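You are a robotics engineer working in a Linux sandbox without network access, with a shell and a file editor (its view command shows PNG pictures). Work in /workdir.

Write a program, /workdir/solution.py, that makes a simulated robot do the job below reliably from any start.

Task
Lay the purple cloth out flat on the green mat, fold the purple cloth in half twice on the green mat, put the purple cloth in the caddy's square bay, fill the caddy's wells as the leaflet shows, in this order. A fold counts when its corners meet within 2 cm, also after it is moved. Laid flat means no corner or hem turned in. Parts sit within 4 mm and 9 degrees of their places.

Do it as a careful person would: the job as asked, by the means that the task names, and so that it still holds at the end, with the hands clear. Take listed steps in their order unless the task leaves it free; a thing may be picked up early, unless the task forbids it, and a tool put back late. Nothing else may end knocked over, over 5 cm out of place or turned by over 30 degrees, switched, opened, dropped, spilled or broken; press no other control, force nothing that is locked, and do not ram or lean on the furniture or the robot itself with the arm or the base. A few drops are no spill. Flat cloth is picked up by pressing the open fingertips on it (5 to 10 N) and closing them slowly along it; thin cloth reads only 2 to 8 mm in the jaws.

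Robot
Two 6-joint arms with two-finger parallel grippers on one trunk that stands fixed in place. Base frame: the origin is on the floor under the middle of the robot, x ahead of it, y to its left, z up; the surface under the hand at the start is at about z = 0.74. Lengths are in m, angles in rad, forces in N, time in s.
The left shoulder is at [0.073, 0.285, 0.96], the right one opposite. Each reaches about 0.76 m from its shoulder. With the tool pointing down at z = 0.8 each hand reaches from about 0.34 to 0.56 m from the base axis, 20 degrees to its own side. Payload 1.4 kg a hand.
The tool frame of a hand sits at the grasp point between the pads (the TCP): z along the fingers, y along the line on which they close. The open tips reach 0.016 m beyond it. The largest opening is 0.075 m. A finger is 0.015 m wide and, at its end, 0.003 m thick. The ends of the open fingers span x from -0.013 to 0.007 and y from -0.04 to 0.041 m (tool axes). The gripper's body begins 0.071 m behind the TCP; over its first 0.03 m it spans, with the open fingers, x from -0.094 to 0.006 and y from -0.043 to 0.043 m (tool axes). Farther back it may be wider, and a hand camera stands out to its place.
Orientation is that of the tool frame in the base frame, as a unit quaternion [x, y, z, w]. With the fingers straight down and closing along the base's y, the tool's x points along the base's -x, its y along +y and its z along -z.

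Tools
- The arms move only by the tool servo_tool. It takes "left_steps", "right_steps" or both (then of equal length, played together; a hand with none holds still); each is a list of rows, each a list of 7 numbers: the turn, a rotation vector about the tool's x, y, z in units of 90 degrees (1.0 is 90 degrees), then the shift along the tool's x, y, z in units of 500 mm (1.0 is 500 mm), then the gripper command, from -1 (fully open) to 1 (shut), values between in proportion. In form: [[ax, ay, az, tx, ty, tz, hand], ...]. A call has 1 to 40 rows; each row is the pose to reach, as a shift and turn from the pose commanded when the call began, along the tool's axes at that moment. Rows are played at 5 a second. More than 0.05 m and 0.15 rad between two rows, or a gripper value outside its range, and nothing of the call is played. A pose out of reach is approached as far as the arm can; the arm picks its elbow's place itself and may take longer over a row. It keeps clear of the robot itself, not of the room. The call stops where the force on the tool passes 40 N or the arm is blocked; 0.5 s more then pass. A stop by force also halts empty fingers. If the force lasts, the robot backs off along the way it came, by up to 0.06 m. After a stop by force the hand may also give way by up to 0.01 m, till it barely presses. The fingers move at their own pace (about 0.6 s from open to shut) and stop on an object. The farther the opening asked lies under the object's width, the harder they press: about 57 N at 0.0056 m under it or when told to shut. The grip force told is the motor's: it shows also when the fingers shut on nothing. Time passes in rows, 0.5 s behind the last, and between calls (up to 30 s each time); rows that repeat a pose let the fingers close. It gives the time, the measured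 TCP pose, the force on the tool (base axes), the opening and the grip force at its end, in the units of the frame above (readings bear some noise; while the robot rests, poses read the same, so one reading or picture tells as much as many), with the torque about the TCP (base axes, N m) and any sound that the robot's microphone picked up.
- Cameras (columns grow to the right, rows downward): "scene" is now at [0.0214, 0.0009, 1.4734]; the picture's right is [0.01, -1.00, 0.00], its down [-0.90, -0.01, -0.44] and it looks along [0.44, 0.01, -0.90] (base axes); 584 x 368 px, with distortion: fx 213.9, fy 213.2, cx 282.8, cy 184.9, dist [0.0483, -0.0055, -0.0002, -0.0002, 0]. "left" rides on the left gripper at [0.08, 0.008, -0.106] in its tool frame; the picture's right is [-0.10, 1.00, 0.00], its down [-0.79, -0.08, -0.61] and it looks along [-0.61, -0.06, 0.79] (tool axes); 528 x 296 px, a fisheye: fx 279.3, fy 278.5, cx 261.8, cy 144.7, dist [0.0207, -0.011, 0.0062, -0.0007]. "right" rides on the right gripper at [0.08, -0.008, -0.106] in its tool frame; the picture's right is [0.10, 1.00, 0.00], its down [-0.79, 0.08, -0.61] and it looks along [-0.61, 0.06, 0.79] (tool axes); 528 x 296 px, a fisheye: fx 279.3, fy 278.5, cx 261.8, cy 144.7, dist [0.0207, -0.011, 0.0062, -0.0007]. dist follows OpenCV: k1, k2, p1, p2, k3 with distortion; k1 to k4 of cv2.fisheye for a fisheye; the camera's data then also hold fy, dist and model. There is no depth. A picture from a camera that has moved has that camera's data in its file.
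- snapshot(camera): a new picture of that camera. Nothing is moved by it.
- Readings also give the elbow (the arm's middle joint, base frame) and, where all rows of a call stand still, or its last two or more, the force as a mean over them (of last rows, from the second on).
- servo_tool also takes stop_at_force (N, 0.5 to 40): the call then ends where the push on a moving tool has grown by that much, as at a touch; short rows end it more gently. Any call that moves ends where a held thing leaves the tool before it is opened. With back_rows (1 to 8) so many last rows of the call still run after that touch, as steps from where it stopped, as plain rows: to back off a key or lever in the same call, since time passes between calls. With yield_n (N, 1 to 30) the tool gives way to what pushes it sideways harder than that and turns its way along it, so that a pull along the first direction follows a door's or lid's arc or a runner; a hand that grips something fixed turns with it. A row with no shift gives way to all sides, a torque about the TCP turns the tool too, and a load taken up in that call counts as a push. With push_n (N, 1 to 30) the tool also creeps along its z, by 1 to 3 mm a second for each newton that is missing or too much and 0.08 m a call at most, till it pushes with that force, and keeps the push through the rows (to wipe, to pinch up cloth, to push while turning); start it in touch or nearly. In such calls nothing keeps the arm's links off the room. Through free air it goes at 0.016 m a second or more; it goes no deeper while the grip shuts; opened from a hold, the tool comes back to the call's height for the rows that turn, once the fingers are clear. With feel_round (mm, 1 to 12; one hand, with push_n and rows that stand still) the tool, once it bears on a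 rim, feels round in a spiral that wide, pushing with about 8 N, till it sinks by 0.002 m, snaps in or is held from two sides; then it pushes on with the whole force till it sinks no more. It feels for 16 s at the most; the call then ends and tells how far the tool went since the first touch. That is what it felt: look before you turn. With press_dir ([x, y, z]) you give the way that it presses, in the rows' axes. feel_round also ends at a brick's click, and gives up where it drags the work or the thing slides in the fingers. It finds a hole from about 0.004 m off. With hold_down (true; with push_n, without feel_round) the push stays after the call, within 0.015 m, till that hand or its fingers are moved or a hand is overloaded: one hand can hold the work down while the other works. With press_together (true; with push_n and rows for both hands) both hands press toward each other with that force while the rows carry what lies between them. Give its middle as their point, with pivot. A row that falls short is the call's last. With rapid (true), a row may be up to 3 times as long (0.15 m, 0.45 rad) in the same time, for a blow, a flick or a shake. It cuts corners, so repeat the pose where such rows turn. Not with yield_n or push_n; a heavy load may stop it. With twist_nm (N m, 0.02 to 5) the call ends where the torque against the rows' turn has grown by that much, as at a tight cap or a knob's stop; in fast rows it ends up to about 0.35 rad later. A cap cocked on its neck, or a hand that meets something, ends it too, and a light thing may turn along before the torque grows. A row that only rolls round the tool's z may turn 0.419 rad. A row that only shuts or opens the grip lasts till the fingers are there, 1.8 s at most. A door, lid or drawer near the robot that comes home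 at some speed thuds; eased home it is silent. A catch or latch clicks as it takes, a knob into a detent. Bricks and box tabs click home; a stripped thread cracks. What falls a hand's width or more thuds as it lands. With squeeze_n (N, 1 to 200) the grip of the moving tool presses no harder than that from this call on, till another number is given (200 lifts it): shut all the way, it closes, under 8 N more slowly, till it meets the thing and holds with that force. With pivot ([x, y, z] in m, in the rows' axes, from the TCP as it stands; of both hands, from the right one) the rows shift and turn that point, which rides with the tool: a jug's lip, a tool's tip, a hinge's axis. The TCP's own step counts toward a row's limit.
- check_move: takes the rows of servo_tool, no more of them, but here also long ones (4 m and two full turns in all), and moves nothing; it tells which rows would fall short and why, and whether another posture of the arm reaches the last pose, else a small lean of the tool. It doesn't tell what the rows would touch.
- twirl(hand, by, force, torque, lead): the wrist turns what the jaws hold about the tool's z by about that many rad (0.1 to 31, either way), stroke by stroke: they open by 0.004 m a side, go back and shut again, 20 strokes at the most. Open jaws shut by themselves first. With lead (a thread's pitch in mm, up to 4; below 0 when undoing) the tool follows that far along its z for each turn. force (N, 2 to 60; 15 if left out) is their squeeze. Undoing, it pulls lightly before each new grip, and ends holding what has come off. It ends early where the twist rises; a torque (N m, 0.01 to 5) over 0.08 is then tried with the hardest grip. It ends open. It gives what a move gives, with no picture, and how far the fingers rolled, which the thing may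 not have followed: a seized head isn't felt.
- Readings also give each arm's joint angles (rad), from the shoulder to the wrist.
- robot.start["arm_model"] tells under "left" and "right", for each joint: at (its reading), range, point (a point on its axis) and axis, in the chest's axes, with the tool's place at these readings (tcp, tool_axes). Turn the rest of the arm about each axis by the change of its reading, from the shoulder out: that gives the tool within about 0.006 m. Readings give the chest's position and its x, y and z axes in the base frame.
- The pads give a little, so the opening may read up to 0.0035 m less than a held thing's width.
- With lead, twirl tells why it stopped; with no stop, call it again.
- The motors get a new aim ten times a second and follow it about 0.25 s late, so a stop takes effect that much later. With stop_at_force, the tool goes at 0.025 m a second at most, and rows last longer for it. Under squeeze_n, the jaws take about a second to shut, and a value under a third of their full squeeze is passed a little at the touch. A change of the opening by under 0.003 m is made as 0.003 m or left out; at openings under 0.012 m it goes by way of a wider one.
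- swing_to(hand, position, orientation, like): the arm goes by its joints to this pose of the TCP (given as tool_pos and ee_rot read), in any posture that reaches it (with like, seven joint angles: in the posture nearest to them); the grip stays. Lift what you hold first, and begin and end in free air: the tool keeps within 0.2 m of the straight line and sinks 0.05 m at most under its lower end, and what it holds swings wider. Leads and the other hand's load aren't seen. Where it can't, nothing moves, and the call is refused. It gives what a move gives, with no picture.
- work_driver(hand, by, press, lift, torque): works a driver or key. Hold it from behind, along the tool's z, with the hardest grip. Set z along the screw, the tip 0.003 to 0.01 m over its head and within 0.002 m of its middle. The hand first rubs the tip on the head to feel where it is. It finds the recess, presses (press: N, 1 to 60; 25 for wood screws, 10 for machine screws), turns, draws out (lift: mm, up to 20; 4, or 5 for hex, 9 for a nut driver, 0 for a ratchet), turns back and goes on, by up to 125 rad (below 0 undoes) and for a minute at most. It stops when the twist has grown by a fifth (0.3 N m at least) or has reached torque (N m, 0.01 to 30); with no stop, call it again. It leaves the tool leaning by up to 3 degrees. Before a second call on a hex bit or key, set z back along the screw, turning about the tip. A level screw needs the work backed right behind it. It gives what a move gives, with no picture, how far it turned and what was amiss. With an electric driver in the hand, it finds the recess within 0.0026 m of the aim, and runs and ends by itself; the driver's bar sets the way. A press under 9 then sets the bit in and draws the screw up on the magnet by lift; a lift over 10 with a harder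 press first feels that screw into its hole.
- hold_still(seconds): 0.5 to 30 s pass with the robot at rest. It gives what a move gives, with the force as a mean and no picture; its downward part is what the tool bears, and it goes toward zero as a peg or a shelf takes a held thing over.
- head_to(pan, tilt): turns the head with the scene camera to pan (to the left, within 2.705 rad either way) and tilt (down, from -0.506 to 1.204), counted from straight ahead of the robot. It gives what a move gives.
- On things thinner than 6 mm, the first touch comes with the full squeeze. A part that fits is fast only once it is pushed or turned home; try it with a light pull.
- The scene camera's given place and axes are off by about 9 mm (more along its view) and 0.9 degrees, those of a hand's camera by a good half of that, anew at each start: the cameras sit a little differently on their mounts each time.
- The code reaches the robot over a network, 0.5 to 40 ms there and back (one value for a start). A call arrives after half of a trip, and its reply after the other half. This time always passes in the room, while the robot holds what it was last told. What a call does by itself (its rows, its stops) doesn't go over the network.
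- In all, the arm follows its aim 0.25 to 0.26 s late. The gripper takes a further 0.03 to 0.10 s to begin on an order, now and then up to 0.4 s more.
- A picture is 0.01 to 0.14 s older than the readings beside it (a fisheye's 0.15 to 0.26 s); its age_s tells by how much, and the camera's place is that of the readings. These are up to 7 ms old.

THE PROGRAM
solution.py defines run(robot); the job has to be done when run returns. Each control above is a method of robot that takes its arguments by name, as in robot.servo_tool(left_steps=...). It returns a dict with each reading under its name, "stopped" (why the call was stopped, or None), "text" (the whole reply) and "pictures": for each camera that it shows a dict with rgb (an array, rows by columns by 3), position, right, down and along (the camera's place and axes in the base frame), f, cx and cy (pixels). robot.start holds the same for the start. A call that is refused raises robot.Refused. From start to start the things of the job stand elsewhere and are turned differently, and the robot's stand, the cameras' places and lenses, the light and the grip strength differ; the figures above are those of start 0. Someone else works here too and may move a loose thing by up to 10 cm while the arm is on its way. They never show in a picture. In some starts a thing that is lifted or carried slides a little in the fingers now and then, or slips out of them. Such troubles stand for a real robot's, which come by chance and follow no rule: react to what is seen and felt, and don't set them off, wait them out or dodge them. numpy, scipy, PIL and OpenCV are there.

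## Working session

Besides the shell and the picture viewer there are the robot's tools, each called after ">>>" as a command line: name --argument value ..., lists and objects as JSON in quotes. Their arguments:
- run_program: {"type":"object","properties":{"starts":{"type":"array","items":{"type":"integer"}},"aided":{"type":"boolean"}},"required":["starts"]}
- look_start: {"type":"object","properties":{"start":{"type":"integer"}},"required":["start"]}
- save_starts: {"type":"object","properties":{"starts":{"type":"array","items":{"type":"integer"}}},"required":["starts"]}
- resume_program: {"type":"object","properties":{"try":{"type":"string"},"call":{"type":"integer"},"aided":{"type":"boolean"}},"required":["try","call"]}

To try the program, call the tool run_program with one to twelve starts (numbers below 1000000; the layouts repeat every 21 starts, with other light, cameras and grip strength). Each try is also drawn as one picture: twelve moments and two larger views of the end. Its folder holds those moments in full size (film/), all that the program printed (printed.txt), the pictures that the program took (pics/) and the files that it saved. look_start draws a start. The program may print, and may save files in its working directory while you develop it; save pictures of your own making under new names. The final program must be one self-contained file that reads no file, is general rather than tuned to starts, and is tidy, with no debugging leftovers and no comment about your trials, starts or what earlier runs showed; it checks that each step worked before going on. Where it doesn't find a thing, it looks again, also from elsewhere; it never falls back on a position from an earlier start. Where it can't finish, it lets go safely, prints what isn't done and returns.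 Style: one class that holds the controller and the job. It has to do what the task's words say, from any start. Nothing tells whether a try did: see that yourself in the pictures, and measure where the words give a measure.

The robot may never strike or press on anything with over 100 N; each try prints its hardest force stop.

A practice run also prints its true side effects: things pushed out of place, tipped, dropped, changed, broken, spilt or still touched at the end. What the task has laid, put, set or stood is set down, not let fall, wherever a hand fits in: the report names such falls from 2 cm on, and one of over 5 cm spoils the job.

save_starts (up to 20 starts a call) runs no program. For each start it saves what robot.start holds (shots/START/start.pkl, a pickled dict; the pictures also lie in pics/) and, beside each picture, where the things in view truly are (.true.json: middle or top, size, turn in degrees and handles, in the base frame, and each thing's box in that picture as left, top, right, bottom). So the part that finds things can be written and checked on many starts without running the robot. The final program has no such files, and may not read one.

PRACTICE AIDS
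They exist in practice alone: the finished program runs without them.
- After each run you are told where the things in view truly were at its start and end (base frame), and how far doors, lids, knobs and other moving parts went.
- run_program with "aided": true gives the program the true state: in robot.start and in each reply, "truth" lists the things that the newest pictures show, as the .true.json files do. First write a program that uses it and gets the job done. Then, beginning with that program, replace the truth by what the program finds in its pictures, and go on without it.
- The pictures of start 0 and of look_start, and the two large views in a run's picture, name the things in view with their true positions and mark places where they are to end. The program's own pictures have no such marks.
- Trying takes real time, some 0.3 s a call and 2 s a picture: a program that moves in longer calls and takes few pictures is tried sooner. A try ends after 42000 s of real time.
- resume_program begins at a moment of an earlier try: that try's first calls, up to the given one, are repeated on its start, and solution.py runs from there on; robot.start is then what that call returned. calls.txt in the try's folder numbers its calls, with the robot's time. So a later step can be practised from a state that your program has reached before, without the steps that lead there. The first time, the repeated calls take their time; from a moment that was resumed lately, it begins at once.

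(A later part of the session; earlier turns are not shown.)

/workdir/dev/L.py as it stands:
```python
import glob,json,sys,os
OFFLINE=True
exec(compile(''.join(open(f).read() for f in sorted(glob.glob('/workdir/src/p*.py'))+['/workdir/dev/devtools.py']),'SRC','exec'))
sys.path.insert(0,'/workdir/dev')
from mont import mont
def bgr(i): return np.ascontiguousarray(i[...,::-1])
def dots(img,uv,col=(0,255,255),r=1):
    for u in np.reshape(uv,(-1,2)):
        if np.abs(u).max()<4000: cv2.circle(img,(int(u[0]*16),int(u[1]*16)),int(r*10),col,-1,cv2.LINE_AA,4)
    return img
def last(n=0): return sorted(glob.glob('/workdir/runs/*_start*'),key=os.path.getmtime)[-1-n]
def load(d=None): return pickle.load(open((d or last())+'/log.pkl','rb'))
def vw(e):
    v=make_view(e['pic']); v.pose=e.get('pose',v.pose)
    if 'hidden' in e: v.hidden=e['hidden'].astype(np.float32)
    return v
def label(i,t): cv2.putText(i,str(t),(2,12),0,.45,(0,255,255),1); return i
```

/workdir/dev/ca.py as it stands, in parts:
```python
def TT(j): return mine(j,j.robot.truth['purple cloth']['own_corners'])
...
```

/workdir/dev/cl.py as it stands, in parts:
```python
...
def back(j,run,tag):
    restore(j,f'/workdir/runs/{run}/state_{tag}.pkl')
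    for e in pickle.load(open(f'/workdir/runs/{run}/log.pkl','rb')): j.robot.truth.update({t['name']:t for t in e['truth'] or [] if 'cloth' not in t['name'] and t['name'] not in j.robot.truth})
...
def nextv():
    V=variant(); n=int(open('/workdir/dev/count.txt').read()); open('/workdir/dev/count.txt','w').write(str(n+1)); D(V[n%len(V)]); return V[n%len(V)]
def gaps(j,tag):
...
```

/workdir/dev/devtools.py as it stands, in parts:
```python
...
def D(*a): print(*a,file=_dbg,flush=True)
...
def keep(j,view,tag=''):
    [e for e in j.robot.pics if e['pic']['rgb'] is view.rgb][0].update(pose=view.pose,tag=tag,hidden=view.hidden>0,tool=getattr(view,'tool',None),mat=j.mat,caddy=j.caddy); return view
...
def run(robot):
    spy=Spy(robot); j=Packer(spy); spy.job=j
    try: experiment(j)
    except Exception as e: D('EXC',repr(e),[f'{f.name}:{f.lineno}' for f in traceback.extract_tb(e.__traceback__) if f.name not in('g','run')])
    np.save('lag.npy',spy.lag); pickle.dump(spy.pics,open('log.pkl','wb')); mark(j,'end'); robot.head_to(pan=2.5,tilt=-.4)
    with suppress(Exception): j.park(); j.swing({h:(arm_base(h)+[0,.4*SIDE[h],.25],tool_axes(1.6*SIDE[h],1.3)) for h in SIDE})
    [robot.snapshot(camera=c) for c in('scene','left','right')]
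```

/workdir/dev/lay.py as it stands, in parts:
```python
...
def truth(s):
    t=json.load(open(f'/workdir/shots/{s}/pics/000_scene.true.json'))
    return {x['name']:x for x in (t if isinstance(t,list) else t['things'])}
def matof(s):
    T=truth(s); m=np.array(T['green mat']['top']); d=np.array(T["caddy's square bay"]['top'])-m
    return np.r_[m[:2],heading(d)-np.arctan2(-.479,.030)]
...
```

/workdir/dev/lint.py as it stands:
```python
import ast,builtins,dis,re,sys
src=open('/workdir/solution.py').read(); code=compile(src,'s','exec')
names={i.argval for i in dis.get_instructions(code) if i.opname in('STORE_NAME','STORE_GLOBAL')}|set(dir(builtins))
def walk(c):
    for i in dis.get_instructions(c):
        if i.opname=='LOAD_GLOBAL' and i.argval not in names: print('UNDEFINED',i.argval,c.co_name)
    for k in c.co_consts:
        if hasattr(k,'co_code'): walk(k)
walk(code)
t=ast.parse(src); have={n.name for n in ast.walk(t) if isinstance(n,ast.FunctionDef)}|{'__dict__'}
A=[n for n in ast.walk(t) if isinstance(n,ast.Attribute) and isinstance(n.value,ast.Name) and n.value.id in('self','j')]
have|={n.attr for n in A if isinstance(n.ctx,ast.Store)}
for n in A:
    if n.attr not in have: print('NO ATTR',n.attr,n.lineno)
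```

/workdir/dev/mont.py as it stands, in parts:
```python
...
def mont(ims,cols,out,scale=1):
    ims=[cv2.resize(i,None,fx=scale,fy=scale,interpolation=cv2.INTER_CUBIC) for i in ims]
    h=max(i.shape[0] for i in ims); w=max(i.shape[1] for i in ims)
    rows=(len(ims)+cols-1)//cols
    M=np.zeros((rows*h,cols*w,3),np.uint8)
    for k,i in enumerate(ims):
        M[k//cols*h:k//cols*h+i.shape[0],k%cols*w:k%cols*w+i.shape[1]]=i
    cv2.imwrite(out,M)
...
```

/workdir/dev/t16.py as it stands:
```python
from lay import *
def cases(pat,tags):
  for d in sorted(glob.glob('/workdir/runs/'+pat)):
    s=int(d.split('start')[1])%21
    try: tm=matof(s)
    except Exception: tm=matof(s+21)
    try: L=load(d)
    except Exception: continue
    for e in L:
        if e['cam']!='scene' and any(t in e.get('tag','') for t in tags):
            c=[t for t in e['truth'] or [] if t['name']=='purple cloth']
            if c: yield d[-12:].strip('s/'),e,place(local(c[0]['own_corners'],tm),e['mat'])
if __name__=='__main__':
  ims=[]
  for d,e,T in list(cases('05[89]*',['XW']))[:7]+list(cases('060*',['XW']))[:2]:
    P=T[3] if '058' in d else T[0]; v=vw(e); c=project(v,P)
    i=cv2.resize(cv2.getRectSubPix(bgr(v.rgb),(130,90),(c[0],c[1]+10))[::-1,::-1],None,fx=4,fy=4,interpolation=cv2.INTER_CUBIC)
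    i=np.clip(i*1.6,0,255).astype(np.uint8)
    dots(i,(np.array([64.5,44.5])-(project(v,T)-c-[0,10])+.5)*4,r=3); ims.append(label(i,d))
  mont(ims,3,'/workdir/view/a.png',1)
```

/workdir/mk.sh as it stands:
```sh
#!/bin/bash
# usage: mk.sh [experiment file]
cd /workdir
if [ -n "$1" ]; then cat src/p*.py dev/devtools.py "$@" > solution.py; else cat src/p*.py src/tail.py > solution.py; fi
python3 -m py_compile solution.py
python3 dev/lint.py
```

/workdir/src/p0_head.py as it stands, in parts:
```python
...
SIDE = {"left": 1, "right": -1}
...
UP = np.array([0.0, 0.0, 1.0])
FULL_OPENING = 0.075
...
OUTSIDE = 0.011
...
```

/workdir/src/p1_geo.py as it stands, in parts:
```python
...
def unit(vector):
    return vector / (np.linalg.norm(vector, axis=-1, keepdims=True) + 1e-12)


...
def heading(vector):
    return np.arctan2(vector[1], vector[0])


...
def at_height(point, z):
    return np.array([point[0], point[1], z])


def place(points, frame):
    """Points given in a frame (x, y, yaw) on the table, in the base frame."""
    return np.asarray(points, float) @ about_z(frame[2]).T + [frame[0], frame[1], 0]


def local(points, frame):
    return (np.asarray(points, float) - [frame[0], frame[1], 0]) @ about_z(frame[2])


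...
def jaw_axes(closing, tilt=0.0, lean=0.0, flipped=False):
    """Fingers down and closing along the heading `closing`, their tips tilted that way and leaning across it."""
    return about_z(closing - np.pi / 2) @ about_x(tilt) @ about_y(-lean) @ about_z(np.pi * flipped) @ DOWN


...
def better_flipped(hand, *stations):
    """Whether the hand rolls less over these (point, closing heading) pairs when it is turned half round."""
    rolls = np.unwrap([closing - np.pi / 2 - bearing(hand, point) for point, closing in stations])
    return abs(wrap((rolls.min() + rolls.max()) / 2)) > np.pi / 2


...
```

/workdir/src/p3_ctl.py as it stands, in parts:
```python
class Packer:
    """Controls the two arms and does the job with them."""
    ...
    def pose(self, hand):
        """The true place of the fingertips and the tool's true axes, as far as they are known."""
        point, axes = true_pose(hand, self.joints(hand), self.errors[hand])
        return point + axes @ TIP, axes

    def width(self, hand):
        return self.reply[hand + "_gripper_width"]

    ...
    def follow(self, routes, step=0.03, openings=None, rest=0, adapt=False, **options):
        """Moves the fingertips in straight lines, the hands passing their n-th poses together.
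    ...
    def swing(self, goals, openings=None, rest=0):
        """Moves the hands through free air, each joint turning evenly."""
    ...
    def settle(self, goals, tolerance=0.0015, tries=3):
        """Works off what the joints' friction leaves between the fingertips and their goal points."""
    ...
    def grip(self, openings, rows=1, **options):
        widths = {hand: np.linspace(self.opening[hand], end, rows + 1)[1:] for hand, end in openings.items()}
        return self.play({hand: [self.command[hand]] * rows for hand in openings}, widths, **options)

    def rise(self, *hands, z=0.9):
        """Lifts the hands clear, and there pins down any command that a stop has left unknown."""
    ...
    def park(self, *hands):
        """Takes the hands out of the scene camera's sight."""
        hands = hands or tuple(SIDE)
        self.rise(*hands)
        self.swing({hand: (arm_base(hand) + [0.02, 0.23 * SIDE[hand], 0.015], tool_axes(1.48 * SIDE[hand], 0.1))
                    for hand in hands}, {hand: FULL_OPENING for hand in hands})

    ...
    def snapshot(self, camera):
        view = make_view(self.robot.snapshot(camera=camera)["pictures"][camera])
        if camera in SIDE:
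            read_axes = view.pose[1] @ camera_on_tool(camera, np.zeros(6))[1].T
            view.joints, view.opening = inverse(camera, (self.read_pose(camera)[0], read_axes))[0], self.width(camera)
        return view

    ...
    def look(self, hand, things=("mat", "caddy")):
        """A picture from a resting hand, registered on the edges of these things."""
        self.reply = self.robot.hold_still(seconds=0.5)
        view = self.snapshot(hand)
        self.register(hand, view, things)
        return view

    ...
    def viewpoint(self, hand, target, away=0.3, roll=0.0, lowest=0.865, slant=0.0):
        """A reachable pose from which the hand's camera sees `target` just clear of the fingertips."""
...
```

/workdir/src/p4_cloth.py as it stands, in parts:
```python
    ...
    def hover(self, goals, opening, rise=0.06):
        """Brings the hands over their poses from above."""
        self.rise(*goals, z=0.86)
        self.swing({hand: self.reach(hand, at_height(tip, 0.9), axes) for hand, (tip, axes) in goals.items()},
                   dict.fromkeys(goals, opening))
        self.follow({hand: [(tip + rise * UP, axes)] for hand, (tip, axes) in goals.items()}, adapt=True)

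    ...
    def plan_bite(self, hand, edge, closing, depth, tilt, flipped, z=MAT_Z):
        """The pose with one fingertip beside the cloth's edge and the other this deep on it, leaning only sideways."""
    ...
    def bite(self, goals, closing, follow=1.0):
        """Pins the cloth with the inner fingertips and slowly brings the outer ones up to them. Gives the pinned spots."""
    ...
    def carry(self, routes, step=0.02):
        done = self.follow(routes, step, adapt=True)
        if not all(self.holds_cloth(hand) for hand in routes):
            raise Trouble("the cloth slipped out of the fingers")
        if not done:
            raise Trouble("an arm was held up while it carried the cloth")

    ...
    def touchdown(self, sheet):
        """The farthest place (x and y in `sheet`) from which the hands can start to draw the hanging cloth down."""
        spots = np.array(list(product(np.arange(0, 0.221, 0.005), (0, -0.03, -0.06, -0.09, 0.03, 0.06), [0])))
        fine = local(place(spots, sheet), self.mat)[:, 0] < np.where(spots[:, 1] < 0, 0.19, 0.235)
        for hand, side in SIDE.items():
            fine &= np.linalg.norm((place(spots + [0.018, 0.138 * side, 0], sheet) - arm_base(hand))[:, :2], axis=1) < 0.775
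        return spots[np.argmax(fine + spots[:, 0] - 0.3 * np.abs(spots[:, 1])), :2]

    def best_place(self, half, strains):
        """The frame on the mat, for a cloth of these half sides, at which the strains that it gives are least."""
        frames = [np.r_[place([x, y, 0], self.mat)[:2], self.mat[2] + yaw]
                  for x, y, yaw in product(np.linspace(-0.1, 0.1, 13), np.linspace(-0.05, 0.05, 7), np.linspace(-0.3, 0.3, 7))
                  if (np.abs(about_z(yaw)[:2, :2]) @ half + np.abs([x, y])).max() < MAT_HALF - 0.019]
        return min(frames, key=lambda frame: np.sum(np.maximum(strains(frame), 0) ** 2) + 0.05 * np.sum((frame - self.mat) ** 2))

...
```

>>> resume_program --try "078_start44" --call 121 --aided true

```text
start 44: the program ran to its end; ended at 270 s after 45 calls; force stops 0; side effects: none; picture: runs/080_start44/film.png
truly, at the start (base frame, m): purple cloth middle [0.501, 0.01, 0.749], its own corners [[0.594, -0.045, 0.762], [0.322, 0.05, 0.766], [0.378, 0.042, 0.748], [0.668, 0.048, 0.743]], 43% lying open; green mat top [0.548, 0.301, 0.741], turned -89.0 degrees; caddy's square bay top [0.585, -0.177, 0.745], turned -89.0 degrees; wax tin middle [0.412, -0.128, 0.76], turned -57.0 degrees; chrome paste tin middle [0.372, -0.392, 0.76], turned -126.0 degrees; alloy polish bottle middle [0.427, -0.319, 0.782], turned -61.0 degrees; touch-up paint bottle middle [0.361, -0.295, 0.77], turned 110.0 degrees; visor spray bottle middle [0.364, -0.221, 0.785], turned -42.0 degrees; saddle soap bottle middle [0.31, -0.083, 0.78], turned 64.0 degrees; spoke brush middle [0.422, -0.212, 0.777], turned 42.0 degrees
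truly, at the end (base frame, m):
```

```bash
cd /workdir && for d in $(ls -dt runs/*_start* | head -2 | tac); do echo $d; cat $d/dbg.txt; done
```

```text
runs/079_start43
{'at': ('078_start43', '137')}
@2 A2/10 B-1/4
0 
p in 0 z4/-0 t0.10 F-1/8 w45 p 
s0 in 1 z4/1 t0.07 F-5/10 w45 
s1 in 1 z4/2 t0.06 F-4/10 w36 
s2 in 1 z4/2 t0.06 F-3/10 w27 s2 
s3 in -1 z4/3 t0.06 F-4/10 w18 s3 A(1 -1 0) D(3 -0 0)
!26 1l held thing left too
s4 in -6 z8/8 t0.04 F0/2 w8 
s5 in -6 z5/4 t0.04 F-4/12 w4 s5 A(11 3 25) B(-1 -4 1) D(12 8 22)
e1 A(9 -12 46) B(-2 1 8) D(13 -24 52)
e2 A(2 -1 13) B(-2 1 8) D(-0 -12 20)
A1/-2 B-2/1 D-1/-13 M14
MARK end 39 t 283
runs/080_start44
{'at': ('078_start44', '121')}
@2 A4/6 B9/3
0 
p in 0 z5/0 t0.10 F1/7 w45 p A(0 0 1)
s0 in 2 z4/0 t0.09 F-5/10 w45 
s1 in 2 z4/1 t0.09 F-4/11 w36 
s2 in 2 z4/2 t0.09 F-3/11 w27 s2 A(0 0 1)
s3 in 1 z5/3 t0.09 F-3/10 w18 s3 A(1 -1 -1) D(2 -1 0)
!26 1l held thing left too
s4 in -4 z9/8 t0.07 F-0/2 w8 
s5 in -4 z5/5 t0.06 F-4/12 w4 s5 A(9 2 11) B(2 -5 0) D(9 4 15)
e1 A(26 16 35) B(10 -1 10) D(6 -16 28)
e2 A(29 29 -1) B(9 -0 7) D(2 -14 10)
A30/28 B9/-1 D2/-14 M50
MARK end 38 t 260
```

```bash
cd /workdir/dev && cat lay.py | head -30; cat > t50.py <<'E'
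from t16 import *
ims=[]
for d,e,T in cases(sys.argv[1],sys.argv[2].split(',')):
    i=np.clip(bgr(e['pic']['rgb'])[::-1,::-1]*1.4,0,255).astype(np.uint8); ims.append(label(np.ascontiguousarray(i),d[:3]+e['tag']))
mont(ims,int(sys.argv[3]),'/workdir/view/a.png',1)
E
python3 t50.py '0[78][09]*_start4[34]' XBs3,XBs5,XBe1,XBe2 4
```

```text
from L import *
def truth(s):
    t=json.load(open(f'/workdir/shots/{s}/pics/000_scene.true.json'))
    return {x['name']:x for x in (t if isinstance(t,list) else t['things'])}
def matof(s):
    T=truth(s); m=np.array(T['green mat']['top']); d=np.array(T["caddy's square bay"]['top'])-m
    return np.r_[m[:2],heading(d)-np.arctan2(-.479,.030)]
if __name__=='__main__':
  for s in range(21):
    try: m=matof(s)
    except Exception as e: m=matof(s+21)
    P=lambda x,y: place([x,y,0],m)
    print(s,np.round(m,2),'R: nr %.2f mr %.2f fr %.2f nl %.2f nm %.2f'%tuple(distance('right',P(*p)) for p in[(-.21,-.21),(-.06,-.21),(.09,-.21),(-.21,.09),(-.21,-.06)]),' L: nr %.2f fr %.2f nl %.2f fl %.2f bay %.2f'%tuple(distance('left',P(*p)) for p in[(-.21,-.21),(.09,-.21),(-.21,.09),(.09,.09),(.03,-.479)]),'Rbay %.2f'%distance('right',P(.03,-.479)), 'nl x %.2f'%P(-.21,.09)[0])
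  for roll in (0,.8,1.57):
    o=[]
    for lean in np.arange(0,1.4,.2):
        R=tool_axes(0,lean,roll); r=max(x for x in np.arange(.2,.9,.005) if inverse('right',(np.array([.06+x,-.3,.745])-R@TIP,R))[1]>.05); o.append(round(r,3))
    print(roll,o)
```

View /workdir/view/a.png

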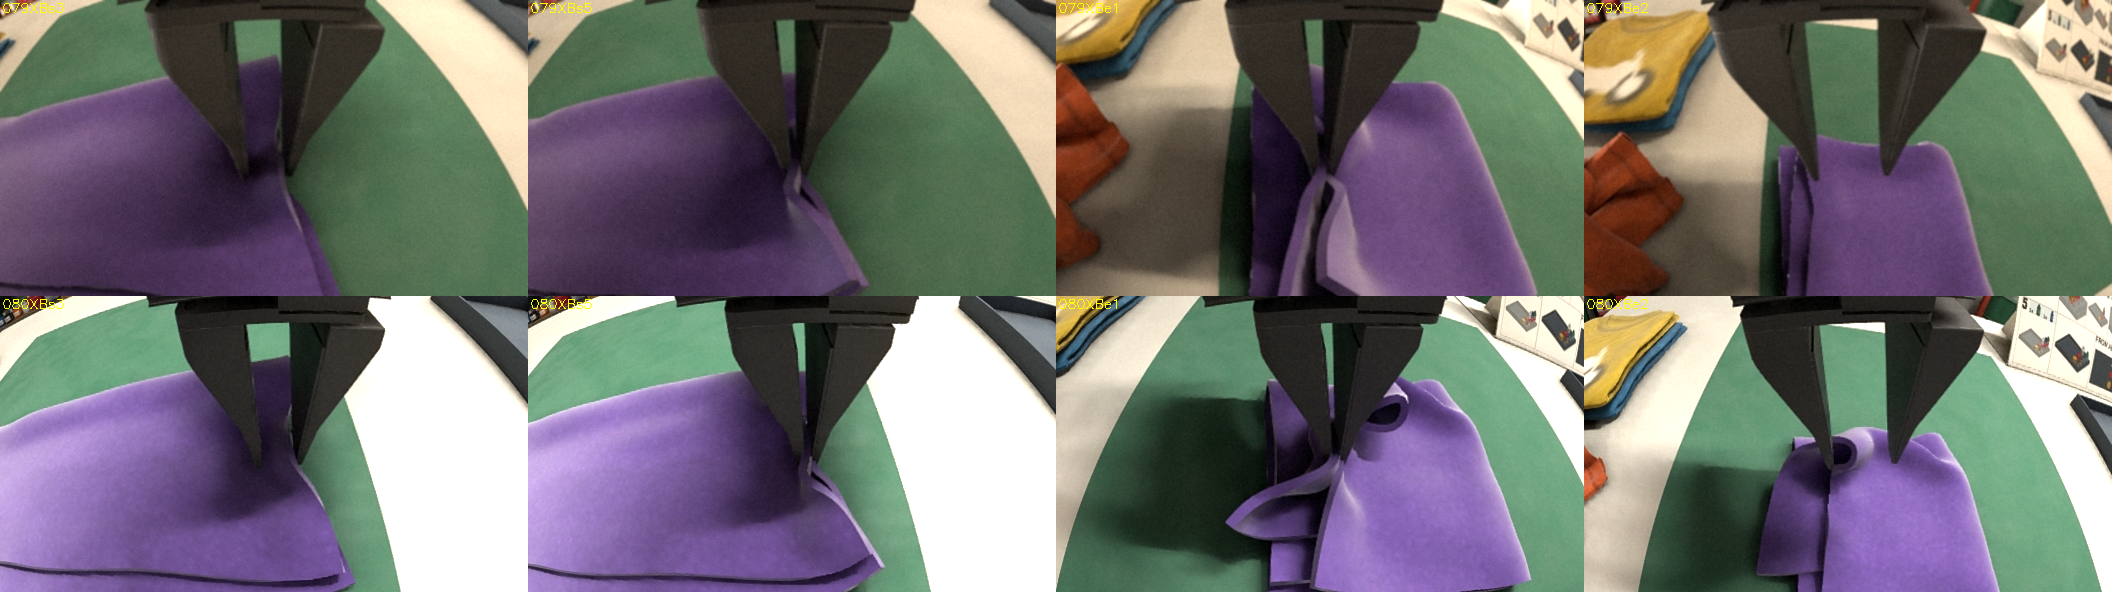

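```bash
cd /workdir && for d in runs/0[2-6]*; do if grep -q "MAX\| M[0-9]" $d/dbg.txt 2>/dev/null && grep -q "^{" $d/dbg.txt; then echo -n "${d:5:3}s${d#*start} "; grep "^{" $d/dbg.txt | tr -d "'\n" | cut -c1-150 | tr -d '\n'; grep "MAX" $d/dbg.txt | tail -1 | sed 's/.* A / A /' | cut -c1-60; fi; done; ls dev/e*.py | tr '\n' ' '; python3 -c "import mujoco" 
```

```text
053s7 {run: 050_start7, watch: 1} A 0 3 B 3 -2 D 7 -19 MAX 23 top 0.792
054s7 {run: 050_start7, watch: 1, lat: 0.035} A -11 -2 B 1 0 D -3 -18 MAX 18 top 0.788
056s7 {run: 053_start7, ops: [(drag, 0.02), (drag, -0.02), (gather, 0.02)]} A 0 4 B 4 -2 D 3 -16 MAX 20 top 0.789
057s7 {run: 053_start7, ops: [(pinch, 0.02), (pinch, -0.02), (pinch, 0.03)]} A -4 5 B 4 -1 D -3 -32 MAX 37 top 0.785
058s7 {run: 053_start7, at: end, z: 0.757, g: , ops: [(0, 0, 0.012), (3, -0.005, 0.02), (3, 0.01, -0.015), (3, -0.01, 0.025)]} A -6 16 B 2 -3 D -9 26 MAX 31 top 0.79
dev/e1.py dev/e10.py dev/e11.py dev/e12.py dev/e13.py dev/e14.py dev/e15.py dev/e16.py dev/e2.py dev/e20.py dev/e21.py dev/e22.py dev/e23.py dev/e24.py dev/e25.py dev/e26.py dev/e27.py dev/e28.py dev/e29.py dev/e3.py dev/e30.py dev/e31.py dev/e32.py dev/e33.py dev/e34.py dev/e35.py dev/e36.py dev/e4.py dev/e40.py dev/e41.py dev/e42.py dev/e43.py dev/e5.py dev/e6.py dev/e7.py dev/e8.py dev/e9.py dev/ed.py dev/em.py 
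```

```bash
cd /workdir && python3 -c "
import importlib.util as u; print(u.find_spec('mujoco') is not None)"; for d in runs/0[3-6]*; do if grep -q "^[{(]" $d/dbg.txt 2>/dev/null; then echo -n "${d:5:3}s${d#*start} "; grep "^[{(]" $d/dbg.txt | head -1| tr -d "'\n " | cut -c1-130; fi; done | head -30
```

```text
True
032s11 {o:0.075,tilt:0.45,depth:0.022,stay:1,out:0.01,h:0.115,end:-0.5}
032s17 {o:0.07,tilt:0.45,depth:0.022,stay:1,out:0.01,h:0.115,end:-0.6}
032s19 {o:0.075,tilt:0.05,depth:0.03,stay:0,out:0.025,h:0.115,end:-0.6}
033s17 {run:032_start17,o:0.068,w:0.045,in_:0.012,short:0.046,shots:(1,2,3),path:[(0.12,0.07,0),(0.35,0.125,0),(0.58,0.155,0),(0.82,0.115
053s7 {run:050_start7,watch:1}
054s7 {run:050_start7,watch:1,lat:0.035}
055s7 {run:053_start7,ops:[(drag,0.02),(drag,-0.02),(gather,0.02)]}
056s7 {run:053_start7,ops:[(drag,0.02),(drag,-0.02),(gather,0.02)]}
057s7 {run:053_start7,ops:[(pinch,0.02),(pinch,-0.02),(pinch,0.03)]}
058s7 {run:053_start7,at:end,z:0.757,g:,ops:[(0,0,0.012),(3,-0.005,0.02),(3,0.01,-0.015),(3,-0.01,0.025)]}
059s2 {run:051_start2,at:fold1,z:0.748,g:f1,side:-1,ops:[(0,-0.011,0.024),(0,0.015,-0.015),(0,-0.015,0.015)]}
060s12 {run:050_start12,at:fold1,z:0.748,g:f1,side:-1,ops:[(0,0.02,0.01),(0,0.01,0),(0,-0.01,0)]}
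062s29 {run:061_start29,ops:[(0.034,0.25,1),(0.034,0.25,0),(0.028,0.25,1),(0.034,0.1,1),(0.034,0.4,1),(0.042,0.25,1)]}
063s32 {run:061_start32,ops:[(0.034,0.25,0),(0.034,0.25,1),(0.034,0.4,1),(0.034,0.1,1),(0.028,0.25,1),(0.042,0.25,1)]}
069s4 (-106)
```

```bash
cd /workdir && cat > dev/e44.py <<'E'
def rel(j,tag,h='left'):
    v=j.snapshot(h); v.hidden=np.zeros(1); keep(j,v,'XB'+tag); P=local(TT(j),j.mat); d=P-P[2]
    return tag+' '+' '.join(n+'%.0f/%.0f'%tuple(1e3*x[:2]) for n,x in zip('ABCD',d) if n!='C')
P0=((0.08,0.065,0),(0.31,0.118,0),(0.53,0.134,0),(0.77,0.103,-0.2),(0.94,0.057,-0.2),(1,0.022,-0.2))
def fold2(j,V):
    h='left'; j.snapshot('scene'); T=TT(j); ends=[at_height(T[[1,2]].mean(0),.747),at_height(T[3],.747)]
    way=unit(ends[0]-ends[1]); closing=heading(way); far=np.cross(way,UP); edge=ends[1]+V['lat']*far
    flipped=better_flipped(h,(edge,closing),(edge+.3*way,closing)); dep=V.get('dep',.034)
    g={h:j.plan_bite(h,edge,closing,dep,V.get('t0',.1),flipped)}; j.hover(g,dep+OUTSIDE,rise=.08); j.look(h)
    start=j.bite(g,closing)[h]; span=ends[0]-ends[1]-2*((start-edge)@way)*way+V.get('more',0)*way
    route=[]
    for s,z,t,*r in V.get('path',P0):
        yaw,lean,x=(r+[0,0,0])[:3]; route.append((start+s*span+z*UP+x*far,jaw_axes(closing+yaw,t,lean,flipped)))
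    j.carry({h:route}); j.settle({h:route[-1][0]},.002,2); w=j.width(h); a=rel(j,'e1'); j.grip({h:V.get('open',.03)},3)
    tip,R=j.pose(h); j.follow({h:[(tip-.04*R[:,2],R)]},.015,adapt=True)
    j.rise(h,z=.85); j.swing({h:j.viewpoint(h,ends[0]-.07*way+.07*far,.27)},{h:FULL_OPENING},rest=2)
    D('w%.0f'%(1e3*w),a,rel(j,'e2'),'M%.0f'%(1e3*cdist(TT(j)[:,:2],TT(j)[:,:2]).max()),'top',j.robot.truth['purple cloth']['top_z'])
def experiment(j):
    V=nextv(); back(j,*V['at']); fold2(j,V)
E
python3 - <<'E'
import re
s=open('/workdir/dev/cl.py').read().replace("D(V[n%len(V)]);","D(V[n%len(V)].get('n',n));"); open('/workdir/dev/cl.py','w').write(s)
s=open('/workdir/dev/devtools.py').read().replace("with suppress(Exception): j.park(); j.swing(","with suppress(Exception): j.rise(*SIDE); j.swing("); open('/workdir/dev/devtools.py','w').write(s)
E
cat > dev/variant.txt <<'E'
[dict(at=('078_start44','121'),**v) for v in (
dict(n='l35',lat=.035),
dict(n='l35yaw',lat=.035,path=((0.08,0.065,0,0,.3),(0.31,0.118,0,.2,.5),(0.53,0.134,-.1,.4,.5),(0.77,0.103,-0.3,.5,.4),(0.94,0.057,-0.3,.3,.2),(1,0.022,-0.3))),
dict(n='l70tilt',lat=.07,path=((0.08,0.065,0.2),(0.31,0.118,0),(0.55,0.134,-.3),(0.82,0.103,-0.7),(1.0,0.057,-.9),(1.04,0.018,-.9))),
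)]
E
cat > dd.sh <<'E'
#!/bin/bash
cd /workdir; for d in $(ls -dt runs/*_start* | head -$1 | tac); do echo -n "${d:5:3}s${d#*start} "; grep -v MARK $d/dbg.txt | tr '\n' ';' | cut -c1-${2:-300}; done; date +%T
E
chmod +x dd.sh; echo 0 > dev/count.txt; ./mk.sh dev/cl.py dev/pa.py dev/ca.py dev/e44.py
```

```text
(no output)
```

>>> resume_program --try "078_start44" --call 121 --aided true

```text
start 44: the program ran to its end; ended at 268 s after 27 calls; force stops 0; side effects: none; picture: runs/081_start44/film.png
truly, at the start (base frame, m): purple cloth middle [0.501, 0.01, 0.749], its own corners [[0.594, -0.045, 0.762], [0.322, 0.05, 0.766], [0.378, 0.042, 0.748], [0.668, 0.048, 0.743]], 43% lying open; green mat top [0.548, 0.301, 0.741], turned -89.0 degrees; caddy's square bay top [0.585, -0.177, 0.745], turned -89.0 degrees; wax tin middle [0.412, -0.128, 0.76], turned -57.0 degrees; chrome paste tin middle [0.372, -0.392, 0.76], turned -126.0 degrees; alloy polish bottle middle [0.427, -0.319, 0.782], turned -61.0 degrees; touch-up paint bottle middle [0.361, -0.295, 0.77], turned 110.0 degrees; visor spray bottle middle [0.364, -0.221, 0.785], turned -42.0 degrees; saddle soap bottle middle [0.31, -0.083, 0.78], turned 64.0 degrees; spoke brush middle [0.422, -0.212, 0.777], turned 42.0 degrees
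truly, at the end (base frame, m):
```

>>> resume_program --try "078_start44" --call 121 --aided true

```text
start 44: the program ran to its end; ended at 258 s after 26 calls; force stops 0; side effects: none; picture: runs/082_start44/film.png
truly, at the start (base frame, m): purple cloth middle [0.501, 0.01, 0.749], its own corners [[0.594, -0.045, 0.762], [0.322, 0.05, 0.766], [0.378, 0.042, 0.748], [0.668, 0.048, 0.743]], 43% lying open; green mat top [0.548, 0.301, 0.741], turned -89.0 degrees; caddy's square bay top [0.585, -0.177, 0.745], turned -89.0 degrees; wax tin middle [0.412, -0.128, 0.76], turned -57.0 degrees; chrome paste tin middle [0.372, -0.392, 0.76], turned -126.0 degrees; alloy polish bottle middle [0.427, -0.319, 0.782], turned -61.0 degrees; touch-up paint bottle middle [0.361, -0.295, 0.77], turned 110.0 degrees; visor spray bottle middle [0.364, -0.221, 0.785], turned -42.0 degrees; saddle soap bottle middle [0.31, -0.083, 0.78], turned 64.0 degrees; spoke brush middle [0.422, -0.212, 0.777], turned 42.0 degrees
truly, at the end (base frame, m):
```

>>> resume_program --try "078_start44" --call 121 --aided true

```text
start 44: the program ran to its end; ended at 260 s after 27 calls; force stops 0; side effects: none; picture: runs/083_start44/film.png
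truly, at the start (base frame, m): purple cloth middle [0.501, 0.01, 0.749], its own corners [[0.594, -0.045, 0.762], [0.322, 0.05, 0.766], [0.378, 0.042, 0.748], [0.668, 0.048, 0.743]], 43% lying open; green mat top [0.548, 0.301, 0.741], turned -89.0 degrees; caddy's square bay top [0.585, -0.177, 0.745], turned -89.0 degrees; wax tin middle [0.412, -0.128, 0.76], turned -57.0 degrees; chrome paste tin middle [0.372, -0.392, 0.76], turned -126.0 degrees; alloy polish bottle middle [0.427, -0.319, 0.782], turned -61.0 degrees; touch-up paint bottle middle [0.361, -0.295, 0.77], turned 110.0 degrees; visor spray bottle middle [0.364, -0.221, 0.785], turned -42.0 degrees; saddle soap bottle middle [0.31, -0.083, 0.78], turned 64.0 degrees; spoke brush middle [0.422, -0.212, 0.777], turned 42.0 degrees
truly, at the end (base frame, m):
```

```bash
cd /workdir && ./dd.sh 3; cd dev; sed -i 's/; ims.append(label(np.ascontiguousarray(i)/; ims.append(label(np.ascontiguousarray(i[60:,90:440])/' t50.py; python3 t50.py '08[123]*' XBe1,XBe2 6
```

```text
081s44 l35;w5 e1 A16/-16 B6/-4 D11/-27 e2 A11/3 B5/-4 D4/-20 M24 top 0.787;
082s44 l35yaw;w8 e1 A10/-23 B5/-12 D26/-47 e2 A25/34 B5/-12 D4/-21 M59 top 0.785;
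083s44 l70tilt;w4 e1 A15/8 B8/3 D6/-5 e2 A13/8 B7/3 D3/-6 M17 top 0.775;
10:14:02
```

View /workdir/view/a.png

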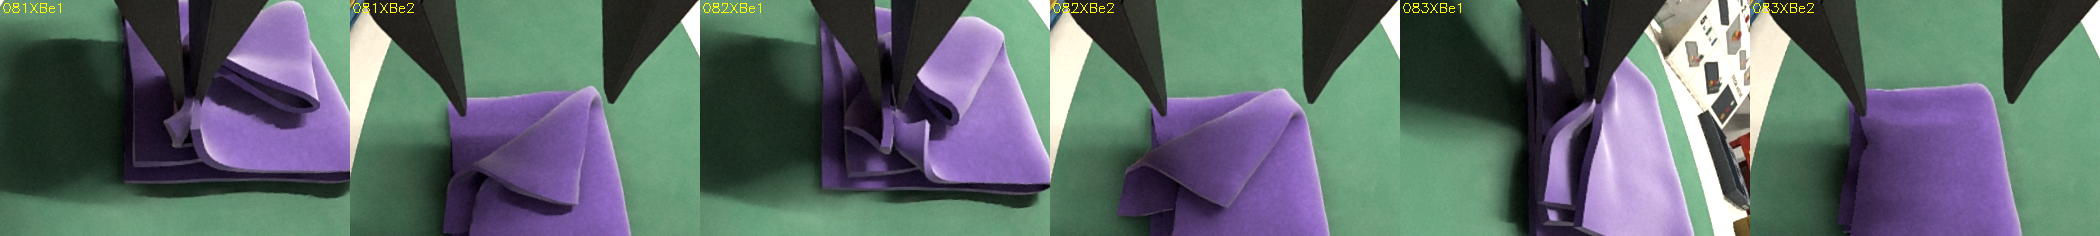

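```bash
cd /workdir && cat > dev/variant.txt <<'E'
[dict(at=a,n=n,lat=l,path=p) for P1,P2 in [(((0.08,0.065,0.2),(0.31,0.118,0),(0.55,0.134,-.3),(0.82,0.103,-0.7),(1.0,0.057,-.9),(1.04,0.018,-.9)),
((0.08,0.065,0.1),(0.31,0.118,-.1),(0.55,0.134,-.5),(0.82,0.103,-0.9),(1.0,0.057,-1.1),(1.04,0.018,-1.1)))] for a,n,l,p in(
(('078_start44','121'),'P2',.075,P2),(('078_start43','137'),'P1',.075,P1),(('078_start43','137'),'P2',.075,P2),(('078_start53','151'),'P1',.075,P1),(('078_start53','151'),'P2',.075,P2))]
E
echo 0 > dev/count.txt
```

```text
(no output)
```

>>> resume_program --try "078_start44" --call 121 --aided true

```text
start 44: the program ran to its end; ended at 260 s after 26 calls; force stops 0; side effects: none; picture: runs/084_start44/film.png
truly, at the start (base frame, m): purple cloth middle [0.501, 0.01, 0.749], its own corners [[0.594, -0.045, 0.762], [0.322, 0.05, 0.766], [0.378, 0.042, 0.748], [0.668, 0.048, 0.743]], 43% lying open; green mat top [0.548, 0.301, 0.741], turned -89.0 degrees; caddy's square bay top [0.585, -0.177, 0.745], turned -89.0 degrees; wax tin middle [0.412, -0.128, 0.76], turned -57.0 degrees; chrome paste tin middle [0.372, -0.392, 0.76], turned -126.0 degrees; alloy polish bottle middle [0.427, -0.319, 0.782], turned -61.0 degrees; touch-up paint bottle middle [0.361, -0.295, 0.77], turned 110.0 degrees; visor spray bottle middle [0.364, -0.221, 0.785], turned -42.0 degrees; saddle soap bottle middle [0.31, -0.083, 0.78], turned 64.0 degrees; spoke brush middle [0.422, -0.212, 0.777], turned 42.0 degrees
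truly, at the end (base frame, m):
```

>>> resume_program --try "078_start43" --call 137 --aided true

```text
start 43: the program ran to its end; ended at 280 s after 27 calls; force stops 0; side effects: none; picture: runs/085_start43/film.png
truly, at the start (base frame, m): purple cloth middle [0.424, -0.207, 0.749], its own corners [[0.522, -0.254, 0.762], [0.242, -0.185, 0.766], [0.299, -0.187, 0.748], [0.587, -0.154, 0.743]], 43% lying open; green mat top [0.443, 0.087, 0.741], turned -84.0 degrees; caddy's square bay top [0.526, -0.386, 0.745], turned -84.0 degrees; wax tin middle [0.265, -0.42, 0.76], turned 27.0 degrees; chrome paste tin middle [0.364, -0.424, 0.76], turned 151.0 degrees; alloy polish bottle middle [0.278, -0.541, 0.782], turned 158.0 degrees; touch-up paint bottle middle [0.348, -0.5, 0.77], turned -160.0 degrees; visor spray bottle middle [0.312, -0.651, 0.785], turned 33.0 degrees; saddle soap bottle middle [0.374, -0.335, 0.78], turned 28.0 degrees; spoke brush middle [0.405, -0.608, 0.777], turned 71.0 degrees; caddy middle [0.532, -0.446, 0.755], turned -84.0 degrees
truly, at the end (base frame, m):
```

>>> resume_program --try "078_start43" --call 137 --aided true

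```text
start 43: the program ran to its end; ended at 279 s after 24 calls; force stops 0; side effects: none; picture: runs/086_start43/film.png
truly, at the start (base frame, m): purple cloth middle [0.424, -0.207, 0.749], its own corners [[0.522, -0.254, 0.762], [0.242, -0.185, 0.766], [0.299, -0.187, 0.748], [0.587, -0.154, 0.743]], 43% lying open; green mat top [0.443, 0.087, 0.741], turned -84.0 degrees; caddy's square bay top [0.526, -0.386, 0.745], turned -84.0 degrees; wax tin middle [0.265, -0.42, 0.76], turned 27.0 degrees; chrome paste tin middle [0.364, -0.424, 0.76], turned 151.0 degrees; alloy polish bottle middle [0.278, -0.541, 0.782], turned 158.0 degrees; touch-up paint bottle middle [0.348, -0.5, 0.77], turned -160.0 degrees; visor spray bottle middle [0.312, -0.651, 0.785], turned 33.0 degrees; saddle soap bottle middle [0.374, -0.335, 0.78], turned 28.0 degrees; spoke brush middle [0.405, -0.608, 0.777], turned 71.0 degrees; caddy middle [0.532, -0.446, 0.755], turned -84.0 degrees
truly, at the end (base frame, m):
```

>>> resume_program --try "078_start53" --call 151 --aided true

```text
start 53: the program ran to its end; ended at 300 s after 26 calls; force stops 0; side effects: none; picture: runs/087_start53/film.png
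truly, at the start (base frame, m): purple cloth middle [0.531, -0.209, 0.749], its own corners [[0.628, -0.255, 0.762], [0.349, -0.187, 0.766], [0.405, -0.189, 0.748], [0.693, -0.155, 0.743]], 43% lying open; green mat top [0.549, 0.085, 0.741], turned -83.0 degrees; caddy's square bay top [0.633, -0.387, 0.745], turned -83.0 degrees; wax tin middle [0.412, -0.489, 0.76], turned 68.0 degrees; chrome paste tin middle [0.462, -0.358, 0.76], turned -9.0 degrees; alloy polish bottle middle [0.499, -0.573, 0.782], turned 27.0 degrees; touch-up paint bottle middle [0.444, -0.639, 0.77], turned 32.0 degrees; visor spray bottle middle [0.435, -0.583, 0.785], turned -165.0 degrees; saddle soap bottle middle [0.396, -0.343, 0.78], turned -105.0 degrees; spoke brush middle [0.495, -0.501, 0.777], turned 171.0 degrees
truly, at the end (base frame, m):
```

>>> resume_program --try "078_start53" --call 151 --aided true

```text
start 53: the program ran to its end; ended at 302 s after 27 calls; force stops 0; side effects: none; picture: runs/088_start53/film.png
truly, at the start (base frame, m): purple cloth middle [0.531, -0.209, 0.749], its own corners [[0.628, -0.255, 0.762], [0.349, -0.187, 0.766], [0.405, -0.189, 0.748], [0.693, -0.155, 0.743]], 43% lying open; green mat top [0.549, 0.085, 0.741], turned -83.0 degrees; caddy's square bay top [0.633, -0.387, 0.745], turned -83.0 degrees; wax tin middle [0.412, -0.489, 0.76], turned 68.0 degrees; chrome paste tin middle [0.462, -0.358, 0.76], turned -9.0 degrees; alloy polish bottle middle [0.499, -0.573, 0.782], turned 27.0 degrees; touch-up paint bottle middle [0.444, -0.639, 0.77], turned 32.0 degrees; visor spray bottle middle [0.435, -0.583, 0.785], turned -165.0 degrees; saddle soap bottle middle [0.396, -0.343, 0.78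], turned -105.0 degrees; spoke brush middle [0.495, -0.501, 0.777], turned 171.0 degrees
truly, at the end (base frame, m):
```

```bash
cd /workdir && ./dd.sh 5; grep -h "@151\|@163" runs/078_start53/dbg.txt runs/078_start42/dbg.txt; cd dev; python3 t50.py '08[4-8]*' XBe1,XBe2 6
```

```text
084s44 P2;w5 e1 A26/17 B10/1 D12/1 e2 A24/16 B9/1 D8/1 M29 top 0.785;
085s43 P1;w4 e1 A14/15 B-1/-2 D7/-5 e2 A12/15 B-1/-2 D-1/-6 M24 top 0.783;
086s43 P2;w4 e1 A20/12 B-1/-1 D10/-3 e2 A18/11 B-1/-2 D4/-6 M23 top 0.779;
087s53 P1;w4 e1 A16/12 B9/4 D39/-69 e2 A13/12 B9/4 D1/-2 M19 top 0.788;
088s53 P2;w4 e1 A11/-2 B10/4 D11/-7 e2 A10/-2 B9/4 D7/-9 M13 top 0.775;
10:36:03
@151 A7/8 B7/6
@163 A-10/9 B-9/-15
```

View /workdir/view/a.png

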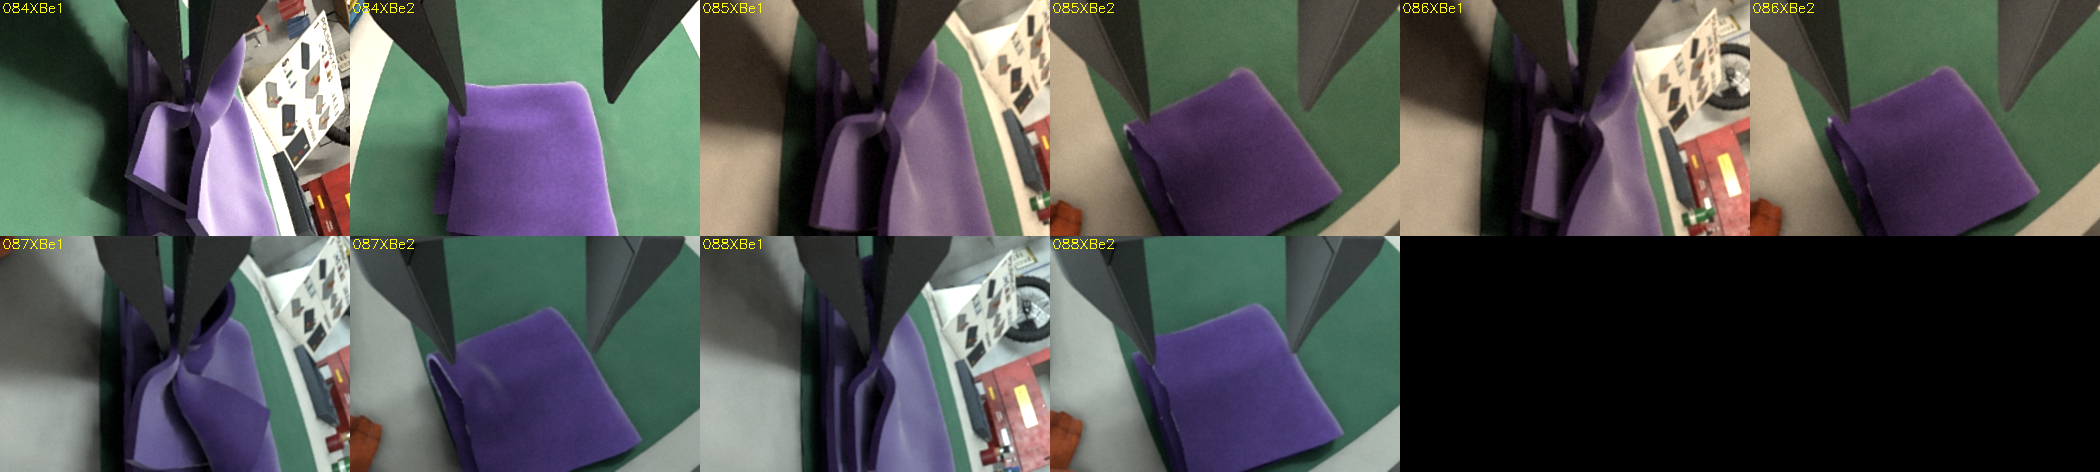

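```bash
cd /workdir && for s in 42 45 51 53; do grep -v "^cad\|MARK" runs/078_start$s/dbg.txt | tr '\n' ';' | cut -c1-420; done; cd dev; cat t20.py | head -12; cat > t51.py <<'E'
from lay import *
j=Packer.__new__(Packer)
for s in range(21):
    try: j.mat=matof(s)
    except Exception: j.mat=matof(s+21)
    sh=j.best_place([.15,.15],j.sheet_strains); st=j.best_place([.085,.15],j.strip_strains)
    f=lambda q:'%3.0f %3.0f %.1f'%(*(1e3*local(at_height(q,0),j.mat)[:2]),q[2]-j.mat[2])
    print(s,'%.2f %.2f %.2f'%tuple(j.mat),'| sheet',f(sh),'td',j.touchdown(sh),'nearx %.2f %.2f'%tuple(place([[-.15,-.15,0],[-.15,.15,0]],sh)[:,0]),'| strip',f(st))
E
python3 t51.py
```

```text
@75 open 0.95 ;tug(13 14);tug(-1 16);@163 A-10/9 B-9/-15;tug(-1 15);@215 A-11/16 B-9/-16 D-3/0 M32;@236 A-6/17 B-2/-16 D3/-10 M33;bay (-83 -113) (85 81) top 0.782;;PARTS;;#wax t q20;l0.2 h24;n78(1 0);7;0;;#wax t q37;OK;;#chrom q24;l0.2 h23;n68(1 -0);7;-0;;#chrom q37;OK;;#alloy q20;l0.4 h25;n54(-0 0);4;-1;;#alloy q37;OK;;#touch q28;l0.2 h23;n41(-0 1);7;-1;;#touch q36;OK;;#spoke q23;l0.2 h23;n33(1 1);8;1;;#spoke q33;OK
@77 open 0.98 NOTFLAT;the right hand missed its corner of the cloth;@114 open 0.98 NOTFLAT;@154 open 1.0 NOTFLAT;@193 open 1.0 NOTFLAT;the right hand missed its corner of the cloth;@229 open 1.0 NOTFLAT;@270 open 1.0 NOTFLAT;@310 open 1.0 NOTFLAT;EXC Trouble('the cloth could not be folded and stowed') ['experiment:2033', 'pack_cloth:1593'];
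!14  l:meet the robot's ;@78 open 0.94 NOTFLAT;the left hand has no pose with enough room;@86 open 0.94 NOTFLAT;the left hand has no pose with enough room;@94 open 0.94 NOTFLAT;the left hand has no pose with enough room;@102 open 0.94 NOTFLAT;the left hand has no pose with enough room;@110 open 0.94 NOTFLAT;the left hand has no pose with enough room;@118 open 0.94 NOTFLAT;the left hand has no pose with enough room;@1
@80 open 0.99 ;!96 4r held thing left too;the cloth slipped out of the fingers;@107 open 0.99 ;@151 A7/8 B7/6;tug(11 21);tug(17 25);tug(23 31);tug(8 11);!249 7l held thing left too;@265 A17/20 B8/6 D-4/5 M26;@287 A25/8 B12/-3 D1/-7 M28;bay (-75 -92) (123 90) top 0.786;;PARTS;;#wax t q19;l0.6 h24;n45(-0 -0);6;0;;#wax t q36;OK;;#chrom q12;l0.8 h25;n62(-1 0);8;-1;;#chrom q32;OK;;#slide (-22 -3);l0.6 h32;;#wax t q35;OK;C
from lay import *
class Fake: start={h+k:v for h in SIDE for k,v in (('_tool_pos',[.3,.3*SIDE[h],1.]),('_ee_rot',[0,1,0,0]))}
def world(s):
    try: T=truth(s); m=matof(s); assert all(p.name in T for p in PARTS)
    except Exception:
        try: T={**truth(s),**truth(s+21)}; m=matof(s+21)
        except Exception: pass
    j=Packer(Fake); j.mat=m; j.caddy=np.r_[place([.03,-.54,0],m)[:2],m[2]]
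    j.poses={p:(at_height(T[p.name]['centre'],.74),np.eye(3)) for p in PARTS if p.name in T}; return j
if __name__=='__main__':
  for s in range(21):
    j=world(s); o=[]
0 0.38 0.19 0.24 | sheet  33 -50 0.0 td [0.2 0. ] nearx 0.31 0.24 | strip  17  17 0.0
1 0.44 0.09 0.11 | sheet  17  -0 0.0 td [0.215 0.   ] nearx 0.33 0.29 | strip -67  50 0.0
2 0.55 0.30 0.01 | sheet -50 -50 0.0 td [ 0.22 -0.06] nearx 0.35 0.35 | strip -83 -33 0.0
3 0.63 0.31 -0.12 | sheet -50 -50 0.0 td [ 0.2  -0.09] nearx 0.41 0.45 | strip -100 -50 0.0
4 0.60 0.34 -0.24 | sheet -50 -50 0.0 td [ 0.22 -0.03] nearx 0.36 0.43 | strip -83 -50 0.0
5 0.48 0.32 0.22 | sheet -33 -50 0.0 td [ 0.2  -0.09] nearx 0.35 0.28 | strip -83 -50 0.0
6 0.47 0.08 -0.04 | sheet   0   0 0.0 td [0.22 0.  ] nearx 0.31 0.32 | strip -83  50 0.0
7 0.44 0.38 0.23 | sheet -50 -50 0.0 td [ 0.22 -0.09] nearx 0.29 0.22 | strip -67 -50 0.0
8 0.49 0.39 -0.05 | sheet -50 -50 0.0 td [ 0.22 -0.03] nearx 0.28 0.30 | strip -83 -50 0.0
9 0.34 0.35 0.55 | sheet  33 -33 -0.1 td [ 0.16 -0.09] nearx 0.31 0.18 | strip  50 -33 -0.2
10 0.55 0.36 -0.05 | sheet -50 -50 0.0 td [ 0.22 -0.06] nearx 0.34 0.35 | strip -83 -50 0.0
11 0.55 0.09 0.11 | sheet -17  -0 0.0 td [0.22 0.  ] nearx 0.40 0.37 | strip -100  50 0.0
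12 0.48 0.07 -0.02 | sheet   0   0 0.0 td [0.22 0.  ] nearx 0.33 0.33 | strip -83  50 0.0
13 0.50 0.06 0.13 | sheet   0   0 0.0 td [0.22 0.  ] nearx 0.37 0.33 | strip -83  50 0.0
14 0.56 0.34 0.02 | sheet -50 -50 0.0 td [ 0.21 -0.09] nearx 0.36 0.36 | strip -83 -50 0.0
15 0.61 0.34 -0.12 | sheet -50 -50 0.0 td [ 0.215 -0.09 ] nearx 0.38 0.42 | strip -83 -50 0.0
16 0.51 0.11 0.12 | sheet   0   0 0.0 td [0.22 0.  ] nearx 0.38 0.34 | strip -83  50 0.0
17 0.57 0.38 -0.12 | sheet -50 -50 0.0 td [ 0.22 -0.09] nearx 0.35 0.39 | strip -83 -50 0.0
18 0.44 0.12 0.08 | sheet  17  -0 0.0 td [0.215 0.   ] nearx 0.32 0.29 | strip -67  50 0.0
19 0.35 0.33 0.61 | sheet  17 -17 -0.2 td [ 0.185 -0.09 ] nearx 0.30 0.18 | strip  33 -33 -0.2
20 0.51 0.10 0.19 | sheet   0   0 0.0 td [0.215 0.   ] nearx 0.39 0.34 | strip -83  50 0.0
```

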